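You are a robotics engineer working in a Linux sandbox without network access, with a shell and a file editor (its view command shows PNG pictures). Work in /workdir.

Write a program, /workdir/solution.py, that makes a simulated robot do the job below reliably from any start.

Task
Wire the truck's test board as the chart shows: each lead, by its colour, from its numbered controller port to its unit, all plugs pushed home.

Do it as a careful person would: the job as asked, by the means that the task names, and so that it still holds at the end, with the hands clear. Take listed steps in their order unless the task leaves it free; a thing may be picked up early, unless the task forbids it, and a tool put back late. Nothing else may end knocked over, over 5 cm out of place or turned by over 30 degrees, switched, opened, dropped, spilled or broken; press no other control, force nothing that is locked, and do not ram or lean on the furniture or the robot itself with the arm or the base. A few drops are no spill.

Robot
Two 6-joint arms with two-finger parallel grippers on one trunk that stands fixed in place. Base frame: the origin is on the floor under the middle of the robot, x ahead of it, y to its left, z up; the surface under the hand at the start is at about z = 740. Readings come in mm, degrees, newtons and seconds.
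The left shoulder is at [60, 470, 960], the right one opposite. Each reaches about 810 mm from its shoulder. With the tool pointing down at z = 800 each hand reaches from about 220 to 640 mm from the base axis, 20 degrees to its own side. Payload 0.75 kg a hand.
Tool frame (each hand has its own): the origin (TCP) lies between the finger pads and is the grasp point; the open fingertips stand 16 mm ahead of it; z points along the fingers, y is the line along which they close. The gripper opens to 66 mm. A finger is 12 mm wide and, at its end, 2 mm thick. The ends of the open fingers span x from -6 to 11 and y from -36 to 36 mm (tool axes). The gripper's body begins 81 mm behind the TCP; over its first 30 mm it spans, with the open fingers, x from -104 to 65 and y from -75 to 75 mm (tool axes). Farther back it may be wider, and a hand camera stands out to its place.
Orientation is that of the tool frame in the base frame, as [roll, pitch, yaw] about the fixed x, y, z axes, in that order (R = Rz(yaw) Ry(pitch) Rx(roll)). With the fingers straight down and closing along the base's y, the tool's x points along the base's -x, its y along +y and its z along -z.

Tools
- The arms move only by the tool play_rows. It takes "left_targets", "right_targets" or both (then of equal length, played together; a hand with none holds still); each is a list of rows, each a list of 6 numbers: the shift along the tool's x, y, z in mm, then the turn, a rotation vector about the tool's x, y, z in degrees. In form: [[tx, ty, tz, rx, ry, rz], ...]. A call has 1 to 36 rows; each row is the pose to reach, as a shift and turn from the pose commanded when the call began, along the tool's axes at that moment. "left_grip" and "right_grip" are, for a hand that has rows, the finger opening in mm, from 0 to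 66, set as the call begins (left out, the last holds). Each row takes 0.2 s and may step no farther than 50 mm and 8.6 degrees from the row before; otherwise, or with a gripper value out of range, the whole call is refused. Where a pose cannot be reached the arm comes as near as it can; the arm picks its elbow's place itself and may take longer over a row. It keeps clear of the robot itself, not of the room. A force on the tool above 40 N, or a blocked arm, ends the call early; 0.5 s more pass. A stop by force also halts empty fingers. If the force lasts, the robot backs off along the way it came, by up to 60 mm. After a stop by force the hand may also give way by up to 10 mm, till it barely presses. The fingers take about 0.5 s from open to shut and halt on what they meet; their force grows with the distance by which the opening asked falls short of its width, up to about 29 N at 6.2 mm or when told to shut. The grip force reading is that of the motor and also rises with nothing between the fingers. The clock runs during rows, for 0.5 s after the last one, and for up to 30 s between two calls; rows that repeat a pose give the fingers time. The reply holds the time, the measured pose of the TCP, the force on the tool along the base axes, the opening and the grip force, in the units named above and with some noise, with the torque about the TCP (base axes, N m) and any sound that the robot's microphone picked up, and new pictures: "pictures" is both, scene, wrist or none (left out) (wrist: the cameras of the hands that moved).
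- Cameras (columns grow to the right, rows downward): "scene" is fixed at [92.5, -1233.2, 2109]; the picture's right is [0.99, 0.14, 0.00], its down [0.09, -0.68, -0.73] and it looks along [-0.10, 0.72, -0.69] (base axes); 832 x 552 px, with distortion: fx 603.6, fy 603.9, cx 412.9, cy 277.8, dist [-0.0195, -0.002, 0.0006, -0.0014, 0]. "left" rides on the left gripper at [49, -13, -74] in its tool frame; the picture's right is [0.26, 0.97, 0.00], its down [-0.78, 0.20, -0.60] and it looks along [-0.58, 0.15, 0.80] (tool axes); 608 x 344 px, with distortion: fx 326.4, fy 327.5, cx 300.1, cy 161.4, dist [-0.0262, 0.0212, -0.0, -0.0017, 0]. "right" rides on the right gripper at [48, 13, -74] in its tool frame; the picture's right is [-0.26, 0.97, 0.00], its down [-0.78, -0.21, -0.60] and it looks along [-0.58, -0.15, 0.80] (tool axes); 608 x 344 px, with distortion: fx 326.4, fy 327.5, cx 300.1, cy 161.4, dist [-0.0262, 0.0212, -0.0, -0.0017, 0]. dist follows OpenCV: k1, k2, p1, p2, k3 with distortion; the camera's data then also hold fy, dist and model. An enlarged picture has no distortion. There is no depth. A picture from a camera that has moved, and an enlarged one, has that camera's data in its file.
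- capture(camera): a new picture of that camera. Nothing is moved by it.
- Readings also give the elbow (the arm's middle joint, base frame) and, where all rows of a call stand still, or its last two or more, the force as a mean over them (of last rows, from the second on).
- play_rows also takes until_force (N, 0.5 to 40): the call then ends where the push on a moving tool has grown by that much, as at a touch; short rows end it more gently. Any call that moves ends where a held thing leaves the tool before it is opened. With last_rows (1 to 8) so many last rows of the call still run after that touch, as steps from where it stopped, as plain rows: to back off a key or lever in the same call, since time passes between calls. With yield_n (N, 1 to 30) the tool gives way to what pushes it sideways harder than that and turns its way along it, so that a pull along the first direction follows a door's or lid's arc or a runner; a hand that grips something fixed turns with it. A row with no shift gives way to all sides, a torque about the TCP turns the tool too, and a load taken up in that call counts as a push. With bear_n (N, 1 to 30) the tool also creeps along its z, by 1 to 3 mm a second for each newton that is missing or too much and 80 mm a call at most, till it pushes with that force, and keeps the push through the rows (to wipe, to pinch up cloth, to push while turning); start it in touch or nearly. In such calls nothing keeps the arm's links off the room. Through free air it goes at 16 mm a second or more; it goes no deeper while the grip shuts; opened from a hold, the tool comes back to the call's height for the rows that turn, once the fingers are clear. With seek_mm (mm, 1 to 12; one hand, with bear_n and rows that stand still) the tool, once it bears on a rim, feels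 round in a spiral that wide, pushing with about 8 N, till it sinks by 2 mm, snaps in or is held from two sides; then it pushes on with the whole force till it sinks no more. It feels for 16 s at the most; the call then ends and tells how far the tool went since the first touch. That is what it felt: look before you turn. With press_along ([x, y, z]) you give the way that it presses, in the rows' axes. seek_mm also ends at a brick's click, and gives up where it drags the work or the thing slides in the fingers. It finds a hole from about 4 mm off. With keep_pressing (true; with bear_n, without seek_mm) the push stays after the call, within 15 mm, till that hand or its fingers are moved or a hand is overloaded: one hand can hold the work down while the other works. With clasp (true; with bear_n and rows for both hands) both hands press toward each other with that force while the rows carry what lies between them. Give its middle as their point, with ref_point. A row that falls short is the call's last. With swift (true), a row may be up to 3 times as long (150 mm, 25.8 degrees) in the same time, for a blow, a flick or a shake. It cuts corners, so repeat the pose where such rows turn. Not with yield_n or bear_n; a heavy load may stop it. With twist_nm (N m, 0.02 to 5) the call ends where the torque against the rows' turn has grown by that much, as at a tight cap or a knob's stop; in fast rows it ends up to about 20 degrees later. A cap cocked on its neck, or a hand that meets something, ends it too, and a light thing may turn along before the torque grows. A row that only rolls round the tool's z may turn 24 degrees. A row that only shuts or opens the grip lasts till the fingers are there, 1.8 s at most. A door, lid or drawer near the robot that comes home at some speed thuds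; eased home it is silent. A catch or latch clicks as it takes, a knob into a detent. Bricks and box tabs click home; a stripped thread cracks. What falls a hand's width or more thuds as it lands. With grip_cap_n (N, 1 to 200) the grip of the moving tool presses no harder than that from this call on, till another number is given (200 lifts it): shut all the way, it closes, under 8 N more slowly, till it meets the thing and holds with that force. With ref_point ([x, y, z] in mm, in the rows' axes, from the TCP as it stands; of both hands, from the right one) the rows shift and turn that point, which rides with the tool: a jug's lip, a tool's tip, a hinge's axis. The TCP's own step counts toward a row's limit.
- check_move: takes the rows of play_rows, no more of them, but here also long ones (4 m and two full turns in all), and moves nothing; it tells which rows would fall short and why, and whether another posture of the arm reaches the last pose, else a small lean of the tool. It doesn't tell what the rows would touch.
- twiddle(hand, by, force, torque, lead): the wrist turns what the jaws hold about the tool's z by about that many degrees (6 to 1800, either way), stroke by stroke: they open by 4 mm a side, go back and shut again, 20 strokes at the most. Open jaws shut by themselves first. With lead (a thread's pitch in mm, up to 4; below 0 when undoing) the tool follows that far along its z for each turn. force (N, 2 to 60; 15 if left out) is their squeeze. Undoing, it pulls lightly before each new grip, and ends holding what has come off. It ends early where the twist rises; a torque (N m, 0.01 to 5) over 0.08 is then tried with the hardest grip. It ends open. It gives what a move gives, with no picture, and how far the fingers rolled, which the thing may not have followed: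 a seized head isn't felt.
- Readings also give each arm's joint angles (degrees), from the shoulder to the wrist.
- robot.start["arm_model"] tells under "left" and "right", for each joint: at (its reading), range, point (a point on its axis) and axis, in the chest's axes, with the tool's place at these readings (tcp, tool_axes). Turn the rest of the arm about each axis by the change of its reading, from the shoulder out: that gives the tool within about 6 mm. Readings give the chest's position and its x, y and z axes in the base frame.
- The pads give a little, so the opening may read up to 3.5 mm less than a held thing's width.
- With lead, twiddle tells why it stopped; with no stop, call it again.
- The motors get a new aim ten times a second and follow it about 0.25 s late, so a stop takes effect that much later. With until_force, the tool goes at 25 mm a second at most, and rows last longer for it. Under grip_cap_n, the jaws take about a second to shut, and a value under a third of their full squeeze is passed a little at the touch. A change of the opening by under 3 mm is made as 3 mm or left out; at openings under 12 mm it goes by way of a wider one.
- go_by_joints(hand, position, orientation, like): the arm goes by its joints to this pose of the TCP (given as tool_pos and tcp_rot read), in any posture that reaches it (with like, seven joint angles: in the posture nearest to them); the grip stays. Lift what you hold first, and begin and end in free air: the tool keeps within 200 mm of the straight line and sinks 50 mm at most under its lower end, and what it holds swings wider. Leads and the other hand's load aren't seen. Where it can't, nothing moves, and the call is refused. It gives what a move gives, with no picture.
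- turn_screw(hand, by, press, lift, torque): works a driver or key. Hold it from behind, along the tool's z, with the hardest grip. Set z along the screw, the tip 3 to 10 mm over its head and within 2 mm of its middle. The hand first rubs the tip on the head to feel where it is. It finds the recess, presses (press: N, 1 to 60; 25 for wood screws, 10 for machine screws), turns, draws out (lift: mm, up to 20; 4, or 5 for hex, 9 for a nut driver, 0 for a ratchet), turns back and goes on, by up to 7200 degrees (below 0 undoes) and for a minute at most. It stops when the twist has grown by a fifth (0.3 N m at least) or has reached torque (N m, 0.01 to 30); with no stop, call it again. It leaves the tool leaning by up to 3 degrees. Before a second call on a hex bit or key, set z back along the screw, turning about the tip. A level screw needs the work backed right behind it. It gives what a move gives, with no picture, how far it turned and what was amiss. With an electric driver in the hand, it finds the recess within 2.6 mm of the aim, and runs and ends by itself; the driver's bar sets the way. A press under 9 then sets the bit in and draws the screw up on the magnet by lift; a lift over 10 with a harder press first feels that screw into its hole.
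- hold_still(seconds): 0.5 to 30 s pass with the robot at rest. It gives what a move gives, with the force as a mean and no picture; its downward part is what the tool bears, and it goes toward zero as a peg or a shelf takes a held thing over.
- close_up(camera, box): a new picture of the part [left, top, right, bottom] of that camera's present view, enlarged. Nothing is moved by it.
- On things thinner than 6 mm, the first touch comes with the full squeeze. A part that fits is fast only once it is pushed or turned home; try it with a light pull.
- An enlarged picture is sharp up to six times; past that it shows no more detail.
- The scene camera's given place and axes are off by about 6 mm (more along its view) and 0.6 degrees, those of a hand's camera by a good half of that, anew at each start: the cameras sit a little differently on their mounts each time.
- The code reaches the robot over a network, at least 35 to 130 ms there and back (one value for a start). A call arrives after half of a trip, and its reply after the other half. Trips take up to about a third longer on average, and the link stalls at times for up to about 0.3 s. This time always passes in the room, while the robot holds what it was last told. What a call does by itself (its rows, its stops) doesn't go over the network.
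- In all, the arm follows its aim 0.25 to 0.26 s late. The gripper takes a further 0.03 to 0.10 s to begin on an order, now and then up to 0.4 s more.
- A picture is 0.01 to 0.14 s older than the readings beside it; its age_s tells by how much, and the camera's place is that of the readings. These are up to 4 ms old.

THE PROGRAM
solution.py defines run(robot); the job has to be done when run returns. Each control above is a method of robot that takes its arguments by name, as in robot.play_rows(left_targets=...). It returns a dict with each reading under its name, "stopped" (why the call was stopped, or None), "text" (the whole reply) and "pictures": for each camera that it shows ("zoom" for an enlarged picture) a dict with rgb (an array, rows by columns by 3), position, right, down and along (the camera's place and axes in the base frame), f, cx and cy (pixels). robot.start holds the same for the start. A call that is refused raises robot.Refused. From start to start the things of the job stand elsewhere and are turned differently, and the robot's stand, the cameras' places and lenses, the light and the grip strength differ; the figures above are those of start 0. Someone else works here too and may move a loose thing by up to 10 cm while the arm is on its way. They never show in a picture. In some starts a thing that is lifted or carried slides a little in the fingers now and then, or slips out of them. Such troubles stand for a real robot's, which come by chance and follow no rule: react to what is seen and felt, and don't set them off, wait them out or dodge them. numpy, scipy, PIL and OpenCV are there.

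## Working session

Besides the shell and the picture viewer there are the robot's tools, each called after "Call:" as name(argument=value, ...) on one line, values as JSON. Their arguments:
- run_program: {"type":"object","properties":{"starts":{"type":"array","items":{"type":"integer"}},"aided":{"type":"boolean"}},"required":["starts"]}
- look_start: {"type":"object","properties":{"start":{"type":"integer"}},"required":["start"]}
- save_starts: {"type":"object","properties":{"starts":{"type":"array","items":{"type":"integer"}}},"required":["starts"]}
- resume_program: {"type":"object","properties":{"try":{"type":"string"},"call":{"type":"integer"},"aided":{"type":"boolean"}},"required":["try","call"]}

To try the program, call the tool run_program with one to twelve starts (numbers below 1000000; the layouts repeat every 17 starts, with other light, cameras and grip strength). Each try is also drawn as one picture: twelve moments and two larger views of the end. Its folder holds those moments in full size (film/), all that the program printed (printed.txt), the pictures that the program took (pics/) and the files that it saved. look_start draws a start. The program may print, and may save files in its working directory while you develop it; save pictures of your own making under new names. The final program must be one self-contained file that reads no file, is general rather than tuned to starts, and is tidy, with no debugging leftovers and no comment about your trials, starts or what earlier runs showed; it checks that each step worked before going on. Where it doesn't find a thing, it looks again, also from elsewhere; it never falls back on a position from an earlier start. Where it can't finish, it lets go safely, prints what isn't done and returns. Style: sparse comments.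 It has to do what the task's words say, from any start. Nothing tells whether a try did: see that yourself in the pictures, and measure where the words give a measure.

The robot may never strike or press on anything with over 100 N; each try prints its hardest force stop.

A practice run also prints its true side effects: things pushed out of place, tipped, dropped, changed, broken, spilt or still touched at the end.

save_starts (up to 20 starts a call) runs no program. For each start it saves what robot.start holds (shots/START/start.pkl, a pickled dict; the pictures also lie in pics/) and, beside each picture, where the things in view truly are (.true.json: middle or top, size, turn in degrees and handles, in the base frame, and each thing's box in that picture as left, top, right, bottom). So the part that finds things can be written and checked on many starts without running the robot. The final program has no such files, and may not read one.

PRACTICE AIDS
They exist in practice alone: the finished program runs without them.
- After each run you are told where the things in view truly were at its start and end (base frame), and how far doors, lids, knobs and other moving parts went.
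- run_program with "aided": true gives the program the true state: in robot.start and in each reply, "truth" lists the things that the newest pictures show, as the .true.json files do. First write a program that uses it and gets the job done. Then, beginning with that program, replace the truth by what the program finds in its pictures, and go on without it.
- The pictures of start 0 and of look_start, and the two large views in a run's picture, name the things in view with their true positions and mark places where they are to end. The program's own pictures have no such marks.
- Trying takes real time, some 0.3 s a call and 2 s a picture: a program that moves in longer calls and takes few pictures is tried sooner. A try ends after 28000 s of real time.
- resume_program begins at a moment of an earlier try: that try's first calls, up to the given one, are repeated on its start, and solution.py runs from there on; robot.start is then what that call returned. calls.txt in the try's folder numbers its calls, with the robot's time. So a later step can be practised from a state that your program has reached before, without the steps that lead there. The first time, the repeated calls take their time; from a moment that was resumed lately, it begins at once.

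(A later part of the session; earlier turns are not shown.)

View /workdir/v/a.png

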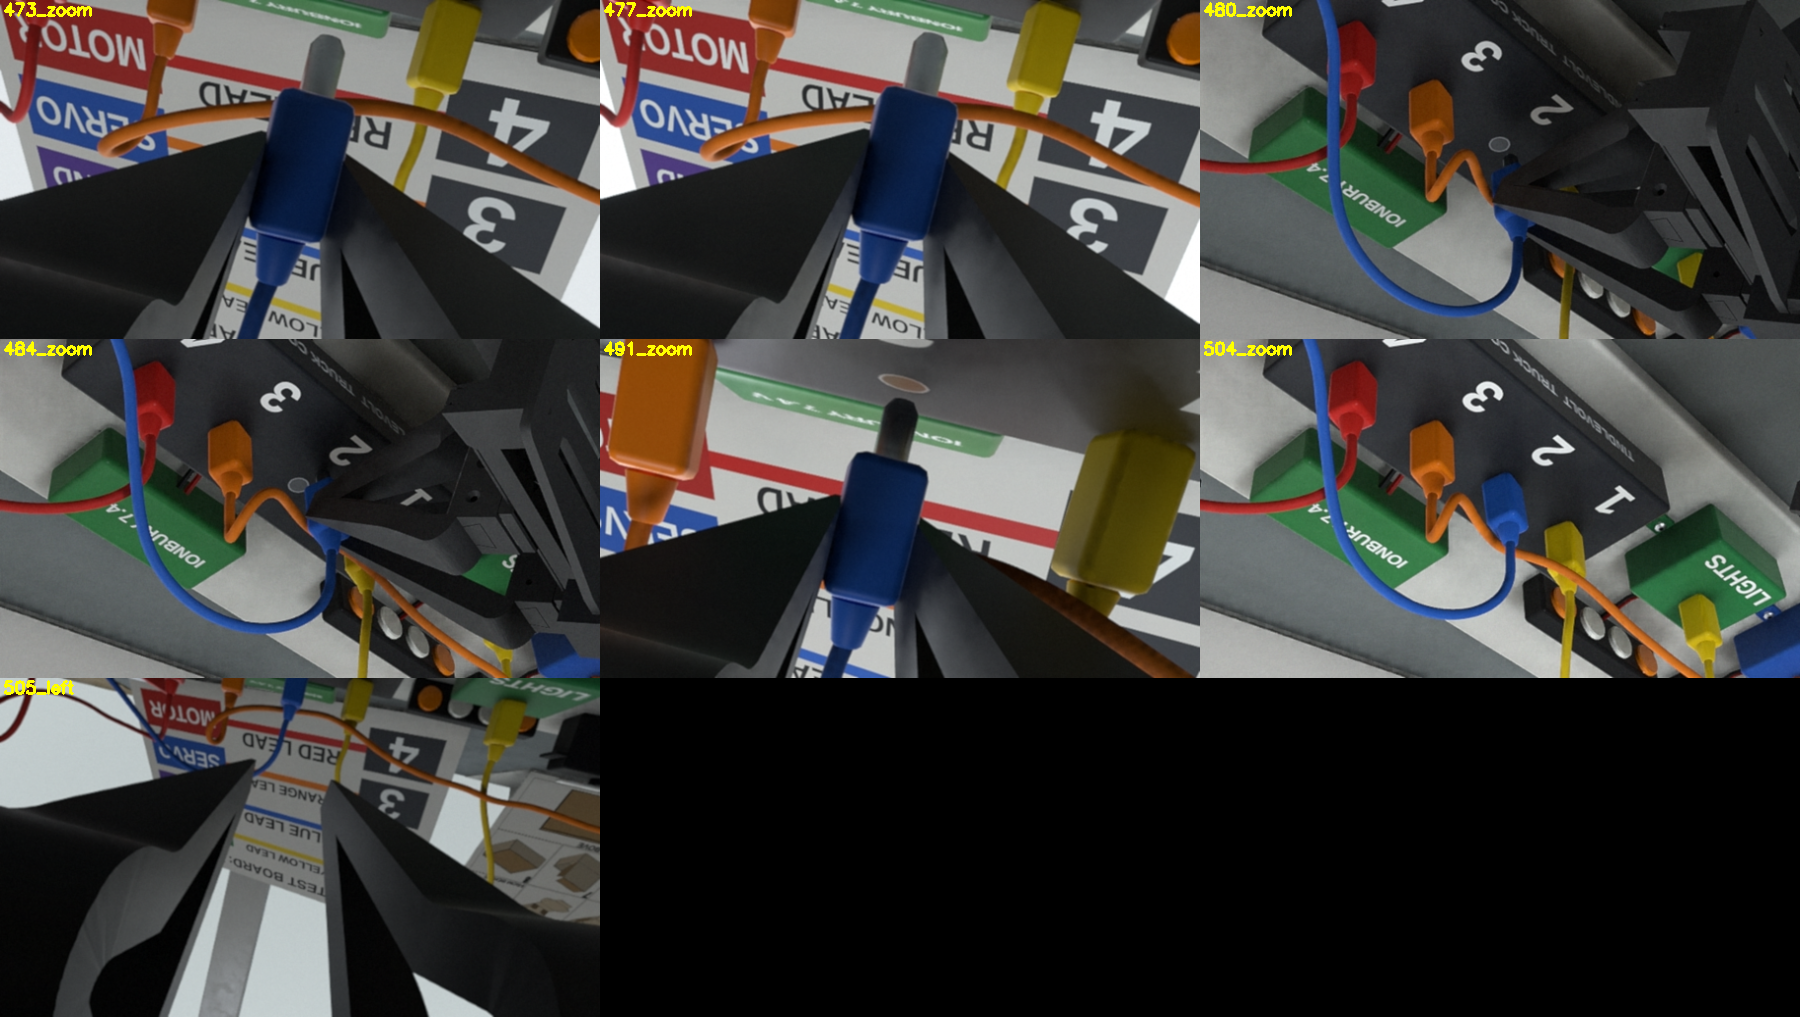

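```bash
cd /workdir && ls && wc -l p*.py && cat p6.py
```

```text
an.sh
ba0.py
ba1.py
cal.py
cases.pkl
cov.pkl
cov.py
dev.py
dev2.py
dev3.py
e1.py
e10.py
e11.py
e2.py
e3.py
e4.py
e5.py
e6.py
e7.py
e8.py
e9.py
ed.py
ed1.py
grid.py
lg.sh
lib0.py
lib1.py
log.txt
mk.py
mont.py
off.py
old
p1.py
p2.py
p3.py
p4.py
p5.py
p6.py
pics
pinch
plot.py
runs
shots
sol.py
solution.py
start0
t.py
t1.py
t10.py
t11.py
t12.py
t13.py
t14.pkl
t14.py
t15.py
t2.py
t3.py
t4.py
t5.py
t6.py
t7.pkl
t7.py
t8.py
t9.py
v
vw.py
wind.pkl
wind.py
wind2.py
  167 p1.py
  186 p2.py
  258 p3.py
  206 p4.py
  260 p5.py
  684 p6.py
    9 plot.py
 1770 total
# ---------------------------------------------------------------- choosing the next move

Move = namedtuple('Move', 'cost arm plug style socket spot')
SLANTS = {28: 0, 22: .6, 34: .6, 17: 2.5}  # slant of the fingers to the plug: its cost
OPEN = 26
# Where a plug that lies close to the board may be taken, in its frame: body, pin, boot.
HANDLES = {(0, 0, 0): 0, (0, 4, 0): 1, (0, -4, 0): 1, (17, 7, 0): 6, (17, -7, 0): 6,
           (-17, 6, 0): 5, (-17, -6, 0): 5, (-15, 0, 8): 8}
SLACK_REACH = 270  # how far from its socket the free plug of a lead comes to lie
TABLE_FRONT = 255  # nothing is laid down nearer to the robot's stand
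LOOSE_SPAN = 345  # how far apart the plugs of a loose lead lie
# How a lead may be laid down: the slack left in it, and the turn of its plug from its line.
STRAIGHT = [(0, 0)]
CURVED = list(itertools.product((0, 45, 90), (0, -25, 25, -50, 50)))
PUSH_LEAD = np.array([0, 4, 0, 0, 0, 0])  # how far a push is commanded beyond the joints' places


class Planner(Bench):

    def __init__(self, robot):
        super().__init__(robot)
        self.wiring, self.tried = {}, []

    def open_sockets(self, colour):
        return [socket for socket in self.wiring[colour] if socket not in self.seated]

    def mates(self, plug):
        return [mate for mate in self.loose if mate.colour == plug.colour and mate is not plug]

    def clutter(self, plug):
        """0 where a plug lies clear, 1 where another lead crosses it, 2 where one runs along it."""
        grade = 0
        for colour, points in self.cables.items():
            x, y, _ = place(inv(plug.pose), points).T
            near = (np.abs(x) < 12) & (np.abs(y) < OPEN / 2 + 4)
            if colour != plug.colour and near.sum() > 1:
                grade = max(grade, 1 + (np.ptp(x[near]) > 14))
        return grade

    def grasp_pose(self, arm, plug, hold):
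        """The tool pose for a grasp, near the board as deep as there is room for, or None."""
        too_low, deepest = np.clip(self.level + 6 - plug.pose[2, 3], (0, -3), (np.inf, 0))
        for rise in np.arange(deepest, 6.1, 1.5) if self.cramped(plug) else (0,):
            tool = shifted(plug.pose @ inv(hold), rise * UP)
            q = arm.inverse(tool)
            if arm.strain(q) < np.inf:
                spheres = arm.spheres(q, OPEN) + (0, 0, too_low, 0)
                if self.board_room(spheres) > 1.5 and stand_room(spheres) > 0:
                    return tool
        return None

    def grasp_cost(self, arm, plug, hold):
        tool = self.grasp_pose(arm, plug, hold)
        if tool is None:
            return np.inf
        q = arm.inverse(tool)
        spheres = arm.spheres(q, OPEN)
        cost = arm.strain(q) + arm.strain(arm.inverse(shifted(tool, 100 * UP)))
        cost += max(0, (tool - plug.pose @ inv(hold))[2, 3])
        for other in self.loose:
            if other.colour != plug.colour:
                local = place(inv(other.pose), spheres[:, :3])
                gaps = box_distance(local, [((-19, -6, -6), (21, 6, 6))]) - spheres[:, 3]
                cost += 6 * (gaps.min() < 2)
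        return cost + 2 * max(0, 1 - self.board_room(spheres) / 20) + (0, 2, 8)[self.clutter(plug)]

    def insertion(self, arm, socket, hold):
        """The cost and azimuth of the best way for an arm to push a plug into a socket."""
        options = [(np.inf, 0)]
        for azimuth in range(-48, 49, 12):
            home = self.board @ upright(socket, azimuth)
            q = arm.inverse(home @ inv(hold))
            cost = arm.strain(q) + arm.strain(arm.inverse(self.lead_in(home) @ inv(hold)))
            if cost + arm.strain(q + PUSH_LEAD) < np.inf:
                spheres = arm.spheres(q, 20)
                room = self.board_room(spheres[spheres[:, 2] > home[2, 3] - 2])
                if room > 3 and self.board_room(spheres) > 0:
                    options.append((cost + abs(azimuth + 10 * arm.side) / 40, azimuth))
        return min(options)

    @staticmethod
    def lead_in(home):
        return home @ frame((-38, 0, 65))

    def trailing(self, plug, socket):
        """Where a lead's free plug will lie once its other plug is in a socket."""
        anchor = self.on_board(*SOCKETS[socket])
        away = (plug.pose[:3, 3] - anchor)[:2]
        spot = anchor[:2] + away * min(norm(away) + 40, SLACK_REACH) / norm(away)
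        swing = -np.sign(away[1]) * np.clip((norm(away) - 340) / 4, -25, 0)
        return plug._replace(pose=flat(*spot, self.level + 6, heading(away) + swing))

    def repeats(self, arm, plug, style):
        """A cost for grasps that were tried at this place before."""
        return sum(2 + 2 * (move.arm is arm) + 2 * (move.style == style)
                   for move in self.tried if coincide(move.plug, plug))

    def winding(self, arm, plug, hold, goal):
        """A cost for a way to a goal on which a begun lead would wind round the fingers."""
        if self.lacks(plug.colour) != 1:
            return 0
        fixed, = (socket for socket in self.wiring[plug.colour] if socket in self.seated)
        ends = [arm.inverse(pose @ inv(hold)) for pose in (plug.pose, goal)]
        ahead = [np.cross((arm.forward(q) @ hold)[:3, 1], UP) for q in np.linspace(*ends, 6)]
        toward = self.on_board(*SOCKETS[fixed]) - np.linspace(plug.pose[:3, 3], goal[:3, 3], 6)
        bearings = (heading(toward.T) - heading(np.transpose(ahead))) % 360
        return 20 * (np.abs(np.diff(bearings)).max() > 180)

    def direct_moves(self, plug, insertions, sockets):
        for arm, (slant, cost), socket in itertools.product(self.arms, SLANTS.items(), sockets):
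            if (arm, slant, socket) not in insertions:
                insertions[arm, slant, socket] = self.insertion(arm, socket, held(slant))[0]
            cost += insertions[arm, slant, socket] + self.repeats(arm, plug, (slant,))
            if cost < np.inf:
                cost += self.grasp_cost(arm, plug, held(slant))
            if cost < np.inf:
                cost += self.winding(arm, plug, held(slant), self.board @ upright(socket, 0))
                yield Move(cost, arm, plug, (slant,), socket, None)

    def resting_places(self, plug, insertions, bends=STRAIGHT):
        """Places on the table from which a plug can be plugged in, by cost."""
        sockets = self.open_sockets(plug.colour)
        fixed = [self.on_board(*SOCKETS[s]) for s in self.wiring[plug.colour] if s not in sockets]
        anchors = fixed + [mate.pose[:3, 3] for mate in self.mates(plug)]
        behind = np.maximum(place(plug.pose, (-LOOSE_SPAN, 0, 0)), (TABLE_FRONT, -np.inf, 0))
        anchor = (anchors + [behind])[0]
        reaches = [SLACK_REACH] if fixed else LOOSE_SPAN + np.array([5, 40, 75])
        places = []
        for azimuth, reach, (slack, skew) in itertools.product(range(0, 360, 10), reaches, bends):
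            spot = flat(*anchor[:2], self.level + 6, azimuth) @ flat(reach - slack, 0, 0, skew)
            x, y, _ = place(inv(self.board), spot[:3, 3])
            if spot[0, 3] > TABLE_FRONT and x < -115 and -330 < spot[1, 3] < 240:
                onward = self.direct_moves(plug._replace(pose=spot), insertions, sockets)
                cost = min((move.cost for move in onward), default=np.inf)
                cost += 3 * sum(norm((move.spot - spot)[:3, 3]) < 30 for move in self.tried
                                if move.socket is None and move.plug.colour == plug.colour)
                cost += slack / 25 + abs(skew) / 12 + norm((spot - plug.pose)[:3, 3]) / 150
                places.append((cost, spot))
        return sorted((item for item in places if item[0] < np.inf), key=lambda item: item[0])

    def detours(self, plug, insertions, bends):
        """Moves that lay a plug down where it can be taken better."""
        places = [(cost, spot) for cost, spot in self.resting_places(plug, insertions, bends)
                  if norm((spot - plug.pose)[:3, 3]) > 30]
        handles = HANDLES if self.cramped(plug) else [(0, 0, 0)]
        styles = itertools.product((28, 14, 0, -14, -28), (0, -25, 25), (0, 180), handles)
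        takings = []
        for style, arm in itertools.product(styles, self.arms):
            slant, lean, swivel, handle = style
            cost = abs(slant - 14) / 20 + abs(lean) / 8 + swivel / 30 + HANDLES[handle]
            cost += self.grasp_cost(arm, plug, held(*style)) + self.repeats(arm, plug, style)
            takings += [(cost, arm, style)] * bool(cost < np.inf)
        for taking, arm, style in sorted(takings, key=lambda taking: taking[0])[:30]:
            for cost, spot in places:
                cost += 8 + taking + self.grasp_cost(arm, plug._replace(pose=spot), held(*style))
                if cost < np.inf:
                    cost += self.winding(arm, plug, held(*style), spot) - 20 * self.perched(plug)
                    yield Move(cost, arm, plug, style, None, spot)

    def sequel(self, move, insertions):
        """The cost of what a lead's first move leaves to be done with its other plug."""
        rest = [socket for socket in self.open_sockets(move.plug.colour) if socket != move.socket]
        mates = self.mates(move.plug)
        if len(rest) != 1 or not mates:
            return 15
        mate = mates[0] if self.perched(mates[0]) else self.trailing(mates[0], move.socket)
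        x, y, _ = place(inv(self.board), mate.pose[:3, 3])
        cramped = np.clip((x + 135) / 10, 0, 12) + max(0, abs(y) - 270) / 20
        return min([12] + [m.cost for m in self.direct_moves(mate, insertions, rest)]) + cramped

    def turn_cost(self, colour):
        """A begun lead comes first, then leads that lie on top, and short spans before long."""
        if self.lacks(colour) == 1:
            return -40
        buried = sum(self.crossings.count((upper, colour)) > self.crossings.count((colour, upper))
                     for upper in self.wiring if self.lacks(upper))
        port, unit = self.wiring[colour]
        return 20 * buried + norm(SOCKETS[port] - SOCKETS[unit]) / 30

    def plan(self):
        """The possible moves, best first."""
        insertions, options = {}, []
        for plug in self.loose:
            sockets = [] if self.perched(plug) else self.open_sockets(plug.colour)
            moves = list(self.direct_moves(plug, insertions, sockets))
            if min((move.cost for move in moves), default=np.inf) > 14:
                moves += self.detours(plug, insertions, STRAIGHT)
            moves = moves or list(self.detours(plug, insertions, CURVED))
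            sequels = {}
            for move in moves:
                if move.socket not in sequels:
                    sequels[move.socket] = self.sequel(move, insertions)
                cost = move.cost + sequels[move.socket] + self.turn_cost(plug.colour)
                options.append(move._replace(cost=cost))
        return sorted(options, key=lambda move: move.cost)

    def next_move(self, side):
        """Looks at the leads, ever more widely, till there is a move. None if there isn't."""
        wanted = {colour: self.lacks(colour) for colour in self.wiring}
        begun = {colour: 1 for colour in wanted if wanted[colour] == 1}
        for counts in (begun or wanted, wanted, dict.fromkeys(wanted, np.inf)):
            self.survey(counts, side)
            moves = self.plan()
            if moves:
                return moves[0]
            side = -side
        return None


# ---------------------------------------------------------------- taking and carrying a plug

class Handler(Planner):

    def close_look(self, arm, plug):
        """The plug's pose from the hand's camera above it, or None if it isn't there."""
        view = arm.view(plug.pose[:3, 3], 1.6)
        found = [other for other in self.plugs_in(view, plug.colour) if apart(plug, other) < 30]
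        if not found:
            self.missed.append(plug)
            return None
        self.cables = {colour: cable_points(view, colour, self.level, self.hidden())
                       for colour in LEAD_COLOURS}
        plug = max(found, key=lambda other: other.score)
        spread = (5, 5, 4, 15, 10, 8) if self.cramped(plug) else (3, 3, 1.5, 1, 3, 5)
        fit = fit_plug(view, plug.colour, plug.pose, spread, 1, (6, 4, 3))
        return plug._replace(pose=levelled(fit.pose))

    def in_hand(self, arm, colour, expected):
        """The pose of the held plug in the tool frame, or None if it isn't seen in the fingers."""
        if not arm.holding:
            return None
        view = arm.view(place(arm.pose, expected[:3, 3]), 1.8)
        view.blockers = [place(view.tool, finger(-arm.side, arm.gap))]
        guesses = [view.tool @ expected @ frame((along, 0, 0)) for along in (0, -7, 7)]
        fits = [view.fit(plug_shape(colour), lambda x: guess @ nudge(x), (4, .7, 1.5, 1, 3, 1), 1,
                         (12, 7, 4, 3), search=24) for guess in guesses]
        best = max(fits, key=lambda fit: fit.count)
        return inv(view.tool) @ best.pose if best.support > .5 else None

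    def well_held(self, arm, grip, hold, socket):
        """Whether a plug sits in the fingers near enough to the planned way to be plugged in."""
        if grip is None or not arm.holding:
            return False
        along, _, across, _, slant, _ = np.abs(difference(hold, grip))
        return (along < 7 and across < 6.5
                and (slant < 14 or slant < 22 and self.insertion(arm, socket, grip)[0] < np.inf))

    def pinches(self, arm, colour, grip):
        """Lifts the held plug and moves it aside. True if another lead rides along."""
        inward = -np.sign(place(inv(self.board), arm.pose[:3, 3])[1]) * self.board[:3, 1]
        riding = True
        for shift in (45 * UP, 20 * UP + 30 * inward):
            arm.move(shifted(arm.pose, shift), pace=16)
            view = arm.view(place(arm.pose, grip[:3, 3]), 1.8)
            depth = view.depth(place(view.tool, grip[:3, 3]))
            hidden = self.hidden() + [place(view.tool @ grip, BODY)]
            riding &= np.array([opened(cable_mask(view, other, hidden, depth), 2.4 * view.f / depth)
                                for other in LEAD_COLOURS if other != colour])
        return riding.sum() * (depth / view.f) ** 2 > 30

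    def rise(self, arm):
        """Lifts the hand into free air."""
        pose = arm.pose
        for inward in (0, .1, .25):
            shift = (arm.shoulder - pose[:3, 3]) * inward
            shift[2] = max(0, self.level + 190 - pose[2, 3])
< truncated lines 345-447 >
...35):
            return None
        view.blockers = own
        view.displace(self.board @ inv(fit.pose))
        view.blockers.append(min(fingers, key=lambda points: norm(points.mean(0) - view.eye)))
        view.veil = self.other_leads(view, colour)
        return view

    def sight_plug(self, holder, colour, grip, socket, spread):
        """The held plug's pose in the tool frame by the other hand's picture, or None.

        The spread tells how far off it may be, along the base's axes.
        """
        tool = holder.pose
        view = self.side_view(self.other(holder), socket, colour, tool @ grip)
        if view is None:
            return None
        fit = fit_plug(view, colour, tool @ grip, (*spread, 1, 4, .1), 1, (7, 5, 3, 3), search=30)
        return inv(tool) @ fit.pose if fit.support > .45 and fit.count > 20 else None

    def seat_gap(self, arm, plug, socket):
        """How far a plug stands above home, from an arm's camera; None if it isn't seen there."""
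        home = self.board @ plug.pose
        view = self.side_view(arm, socket, plug.colour, home)
        if view is None:
            return None
        fits = [fit_plug(view, plug.colour, shifted(home, gap * UP), (.4, .4, 3, 15, 2, 2), 1,
                         (8, 5, 3, 3)) for gap in (0, 3, 6, 9)]
        best = max(fits, key=lambda fit: fit.count)
        return best.pose[2, 3] - home[2, 3] if best.support > .5 else None

    @staticmethod
    def touch_down(arm, pose):
        """Lowers the pin till it stands on something. Gives how far below a tool pose that is."""
        arm.move(shifted(pose, 5 * UP), pace=5)
        for _ in range(4):
            before = arm.pose
            arm.press([shifted(pose, (before[2, 3] - pose[2, 3] - 2) * UP)], 4)
            if before[2, 3] - arm.pose[2, 3] < 1.5:
                break
        return pose[2, 3] - arm.pose[2, 3]

    @staticmethod
    def hover(arm, rim, heights):
        """Brings the pin down by steps to just over the tool pose at which it touches the rim."""
        for height in (*heights, 2, 1.5):
            if height > 2 or norm((arm.pose - rim)[:2, 3]) > .8:
                arm.move(shifted(rim, height * UP), pace=max(2, height / 2.5))

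    @staticmethod
    def over_lead(arm, colour, grip, socket):
        """Whether another lead runs under the held plug, where it would be pinned."""
        plug = arm.pose @ grip
        view = arm.view(place(plug, (16, 0, 0)), 1.8)
        scale = view.f / view.depth(plug[:3, 3])
        under = view.paint([place(plug, UNDER_BODY), place(plug, 1.1 * BODY)]) == 1
        leads = [view.masks[other] for other in LEAD_COLOURS if other not in (colour, socket)]
        return (under & opened(np.any(leads, axis=0), 1.8 * scale)).sum() > 8 * scale ** 2

    def sweep(self, arm, rim):
        """Comes at the socket anew, low and from the front, so that the body shoves leads back."""
        for back, height, pace in ((0, 45, 10), (26, 45, 10), (26, 5, 6), (0, 4.5, 4)):
            arm.move(shifted(rim, height * UP - back * self.board[:3, 0]), pace=pace)
        self.hover(arm, rim, (3.5, 2.5))

    @staticmethod
    def enters(arm, rim):
        """Lowers the hovering pin past the rim. True if it sinks."""
        arm.move(shifted(rim, -1.3 * UP), pace=2, learn=False)
        for force in (3.5, 7):
            arm.press([shifted(arm.pose, -UP)], force)
        return arm.holding and rim[2, 3] - arm.pose[2, 3] > 2

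    @staticmethod
    def push(arm, grip):
        """Pushes ever harder, rocking the plug about its pin. True if it snaps in."""
        start = arm.pose
        pin = frame(place(start @ grip, (16, 0, 0)))
        cone = [3.5 * turn((0, 0, azimuth))[0] for azimuth in range(0, 361, 30)]
        rocking = [pivoted(start, pin, lean) for lean in cone] + [start]
        for force in (10, 14, 14, 18, 21, 24, 27):
            sink = (arm.pose[2, 3] - start[2, 3] - 1) * UP
            poses = rocking if force > 10 else [start]
            reply = arm.press([shifted(pose, sink) for pose in poses], force)
            snapped = any(sound in reply['text'] for sound in ('snap', 'click'))
            if snapped or reply['stopped'] or arm.pose[2, 3] < start[2, 3] - 9:
                break
        if snapped and not reply['stopped']:
            sink = (arm.pose[2, 3] - start[2, 3] - 1) * UP
            arm.press([shifted(start, sink)], max(21, force + 4))
        arm.press([arm.pose], 1)
        return snapped

    def drive_home(self, arm, plug, grip, socket):
        """Pushes an entered plug home, gripping it anew if the fingers slide. True if it is in."""
        start, home = arm.pose, self.board @ plug.pose
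        for _ in range(3):
            if self.push(arm, grip):
                return True
            gap = self.seat_gap(self.other(arm), plug, socket)
            if gap is None or gap > 4.5:
                return False
            if gap < .8:
                break
            arm.grip(18)
            arm.move(shifted(start, (home[2, 3] + gap + 1 - (start @ grip)[2, 3]) * UP), pace=3)
            arm.grip(0)
        return True

    @staticmethod
    def withdraw(arm, rim):
        """Draws the pin out of a socket, leaning the plug while it sticks. True if it came free."""
        arm.relax()
        start, mouth = arm.pose, rim @ frame((21, 0, 0))
        for lean in (0, -10, -20, 6, 12):
            tool = pivoted(start, mouth, (0, lean, 0))
            if lean:
                arm.move(tool, pace=3, learn=False)
            arm.move(shifted(tool, 9 * UP), pace=3, learn=False)
            if arm.pose[2, 3] > tool[2, 3] + 4.5:
                return True
        arm.move(start, pace=3, learn=False)
        return False

    def plug_in(self, arm, plug, grip, socket):
        """Takes a held plug from the lead-in to home. Gives its pose in the tool frame, or None.

        The pin first touches down beside the socket: that gives its height, and with the
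        height known the side view gives its place. After repeated misses the aim is varied.
        """
        rim = shifted(self.board @ plug.pose, 10 * UP)
        arm.move(shifted(rim, 14 * UP) @ inv(grip), pace=12)
        for angle, guesses in ((75, (0, 0, 2.5)), (55, (0, 0, -2.5)), (105, (0, 2.5, 5))):
            self.watch(arm, socket, heading(-rim[:3, 2]) + angle * arm.side)
            seen = self.sight_plug(arm, plug.colour, grip, socket, (2.5, 2.5, 1))
            if not arm.holding:
                break
            if seen is None:
                before = self.board
                self.track_board(self.other(arm).view())
                if self.board is not before:
                    break
                continue
            as_held, grip = grip, seen
            sunk = self.touch_down(arm, shifted(rim, -9 * self.board[:3, 0]) @ inv(grip))
            grip = inv(arm.pose) @ shifted(arm.pose @ grip, sunk * UP)
            for ahead in guesses:
                seen = self.sight_plug(arm, plug.colour, grip, socket, (2.5, 2.5, .2))
                arm.relax()
                arm.lift(14)
                if seen is None or not arm.holding:
                    break
                grip = seen @ frame((0, 0, -ahead))
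                self.hover(arm, rim @ inv(grip), (12, 6, 2.5))
                if self.over_lead(arm, plug.colour, as_held, socket):
                    self.sweep(arm, rim @ inv(grip))
                if self.enters(arm, rim @ inv(grip)):
                    stays = self.drive_home(arm, plug, grip, socket) or not self.withdraw(arm, rim)
                    return grip if stays else None
            arm.relax()
            arm.lift((rim @ inv(grip))[2, 3] + 14 - arm.pose[2, 3])
            grip = self.in_hand(arm, plug.colour, grip)
            if not self.well_held(arm, grip, held(28), socket):
                break
        return None

    @staticmethod
    def way_out(tool, home):
        """Tool poses by which the open fingers draw back from a standing plug."""
        return [shifted(tool, home[:3, 2] * back + up * UP)
                for back, up in ((12, 4), (60, 26), (100, 56))]

    def let_go(self, arm, home):
        arm.grip(22)
        for pose, pace in zip(self.way_out(arm.pose, home), (6, 14, 18)):
            arm.move(pose, pace=pace)

    def regrasp(self, arm, plug, hold):
        """Takes hold of a standing plug by sight. Gives its pose in the tool frame, or None."""
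        pose = plug.pose
        near, halfway, far = self.way_out(pose @ inv(hold), pose)
        if not (arm.move(far, pace=18) and arm.move(halfway, pace=14)):
            return None
        view = arm.view(pose[:3, 3], 1.8)
        view.veil = self.other_leads(view, plug.colour)
        guesses = [pose @ nudge((0, 0, 0, roll, 0, 0)) for roll in (0, -30, 30)]
        fits = [fit_plug(view, plug.colour, guess, (4, 4, 2, 15, 1, 1), 1, (7, 5, 3, 3), search=30)
                for guess in guesses]
        best = max(fits, key=lambda fit: fit.count)
        shift = (best.pose - pose)[:3, 3] * (best.support > .5)
        for tool, pace in ((near, 10), (pose @ inv(hold), 4)):
            arm.move(shifted(tool, shift), 22, pace, learn=False)
            if norm((arm.pose - shifted(tool, shift))[:3, 3]) > 4:
                return None
        middle = place(inv(arm.pose), pose[:3, 3] + shift) * (1, 0, 1)
        arm.grip(0)
        return frame(middle, hold[:3, :3]) if arm.gap > 8.5 else None

    def press_again(self, socket, gap, twists):
        """Pushes a proud plug once more. Twisting it first frees a lead that is caught under it."""
        plug, hold = self.seated.pop(socket), held(28)
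        arm = min(self.arms, key=lambda arm: self.insertion(arm, socket, hold))
        cost, azimuth = self.insertion(arm, socket, hold)
        self.seated[socket] = plug
        pose = shifted(self.board @ upright(socket, azimuth), gap * UP)
        above = shifted(self.way_out(pose @ inv(hold), pose)[-1], 90 * UP)
        self.park(self.other(arm))
        if cost == np.inf or not self.travel(arm, arm.inverse(above), 44):
            return
        grip = self.regrasp(arm, plug._replace(pose=pose), hold)
        if grip is not None:
            self.seated[socket] = plug._replace(pose=upright(socket, azimuth))
            start, axis = arm.pose, frame(place(arm.pose, grip[:3, 3]))
            for twist in np.clip(twists, min(0, -36 - azimuth), max(0, 36 - azimuth)):
                for angle in (twist, twist / 2):
                    if arm.move(pivoted(start, axis, (0, 0, angle)), pace=6, learn=False):
                        break
            if gap > 3:
                self.push(arm, grip)
            else:
                for force in (12, 21, 1):
                    arm.press([shifted(arm.pose, -UP * (force > 1))], force)
        self.let_go(arm, pose)
        self.rise(arm)

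    def inspect(self, socket):
        """How far a plug stands above home, by a second view if in doubt; None if none shows it."""
        arm, gaps = self.arms[int(SOCKETS[socket][1] < 0)], []
        self.park(self.other(arm))
        for azimuth in (-50, 0, -90, 40):
            if self.face(arm, self.on_board(*SOCKETS[socket]), azimuth * arm.side, 20, 300):
                gaps += [self.seat_gap(arm, self.seated[socket], socket)]
                gaps = [gap for gap in gaps if gap is not None]
                if gaps and (gaps[-1] < HOME or len(gaps) == 2):
                    break
        return np.mean(gaps) if gaps else None

    def confirm(self, socket):
        """Checks a plug by sight and pushes it again if need be. One that is gone is loose."""
        for twists in ((), (-24, 24, 0), (24, -24, 0), None):
            gap = self.inspect(socket)
            if gap is None:
                del self.seated[socket]
            if gap is None or gap < HOME or twists is None:
                return gap is not None and gap < HOME
            self.press_again(socket, gap, twists)

    def deliver(self, move, grip):
        """Carries a held plug to its socket, plugs it in and checks it. False if it isn't in."""
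        arm, socket, hold = move.arm, move.socket, held(*move.style)
        cost, azimuth = self.insertion(arm, socket, grip)
        if cost == np.inf:
            cost, azimuth = self.insertion(arm, socket, hold)
        plug = Plug(move.plug.colour, upright(socket, azimuth), 1)
        home = self.board @ plug.pose
        if cost == np.inf or not self.carry(arm, self.lead_in(home) @ inv(grip)):
            return False
        seen = self.in_hand(arm, plug.colour, grip)
        grip = grip if seen is None else seen
        if not self.well_held(arm, grip, hold, socket):
            return False
        grip = self.plug_in(arm, plug, grip, socket)
        if grip is None:
            return False
        self.let_go(arm, home)
        self.seated[socket] = plug
        gap = self.seat_gap(self.other(arm), plug, socket)
        self.park(self.other(arm))
        self.rise(arm)
        if gap is None or gap > HOME:
            self.confirm(socket)
        return True

    def perform(self, move):
        """Takes a plug and plugs it in, or else lays it on the table."""
        self.tried.append(move)
        hold, detour = held(*move.style), move.socket is None
        grip = self.take(move.arm, move.plug, hold, move.socket)
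        if grip is not None and (detour or not self.deliver(move, grip)):
            spots = [spot for _, spot in self.resting_places(move.plug, {})]
            self.lay_down(move.arm, [move.spot] * detour + spots + [move.plug.pose], hold)

    def wire(self):
        """Plugs in all leads and looks them over. Gives the sockets that aren't done."""
        side, doubtful = 1, []
        for _ in range(MOST_MOVES):
            if not self.free_sockets():
                in_line = sorted(SOCKETS, key=lambda socket: SOCKETS[socket][1])
                doubtful = [socket for socket in in_line if not self.confirm(socket)]
            move = self.next_move(side) if self.free_sockets() else None
            if move is None:
                break
            self.perform(move)
            side = move.arm.side
        return doubtful + self.free_sockets()

    def work(self):
        """Does the job. Gives what isn't done."""
        if not any(self.calibrate() for _ in range(3)):
            return ['the test board was not found, so no lead is plugged in']
        self.wiring = self.read_chart()
        if not self.wiring:
            return ['the chart could not be read, so no lead is plugged in']
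        undone = self.wire()
        return [f'the {colour} lead is not home in {name}'
                for colour, (port, unit) in self.wiring.items()
                for socket, name in ((port, f'port {port}'), (unit, f'the {unit} unit'))
                if socket in undone]


def run(robot):
    job = Job(robot)
    for failure in job.work():
        print('Not done:', failure)
    for arm in job.arms:
        job.park(arm)
```

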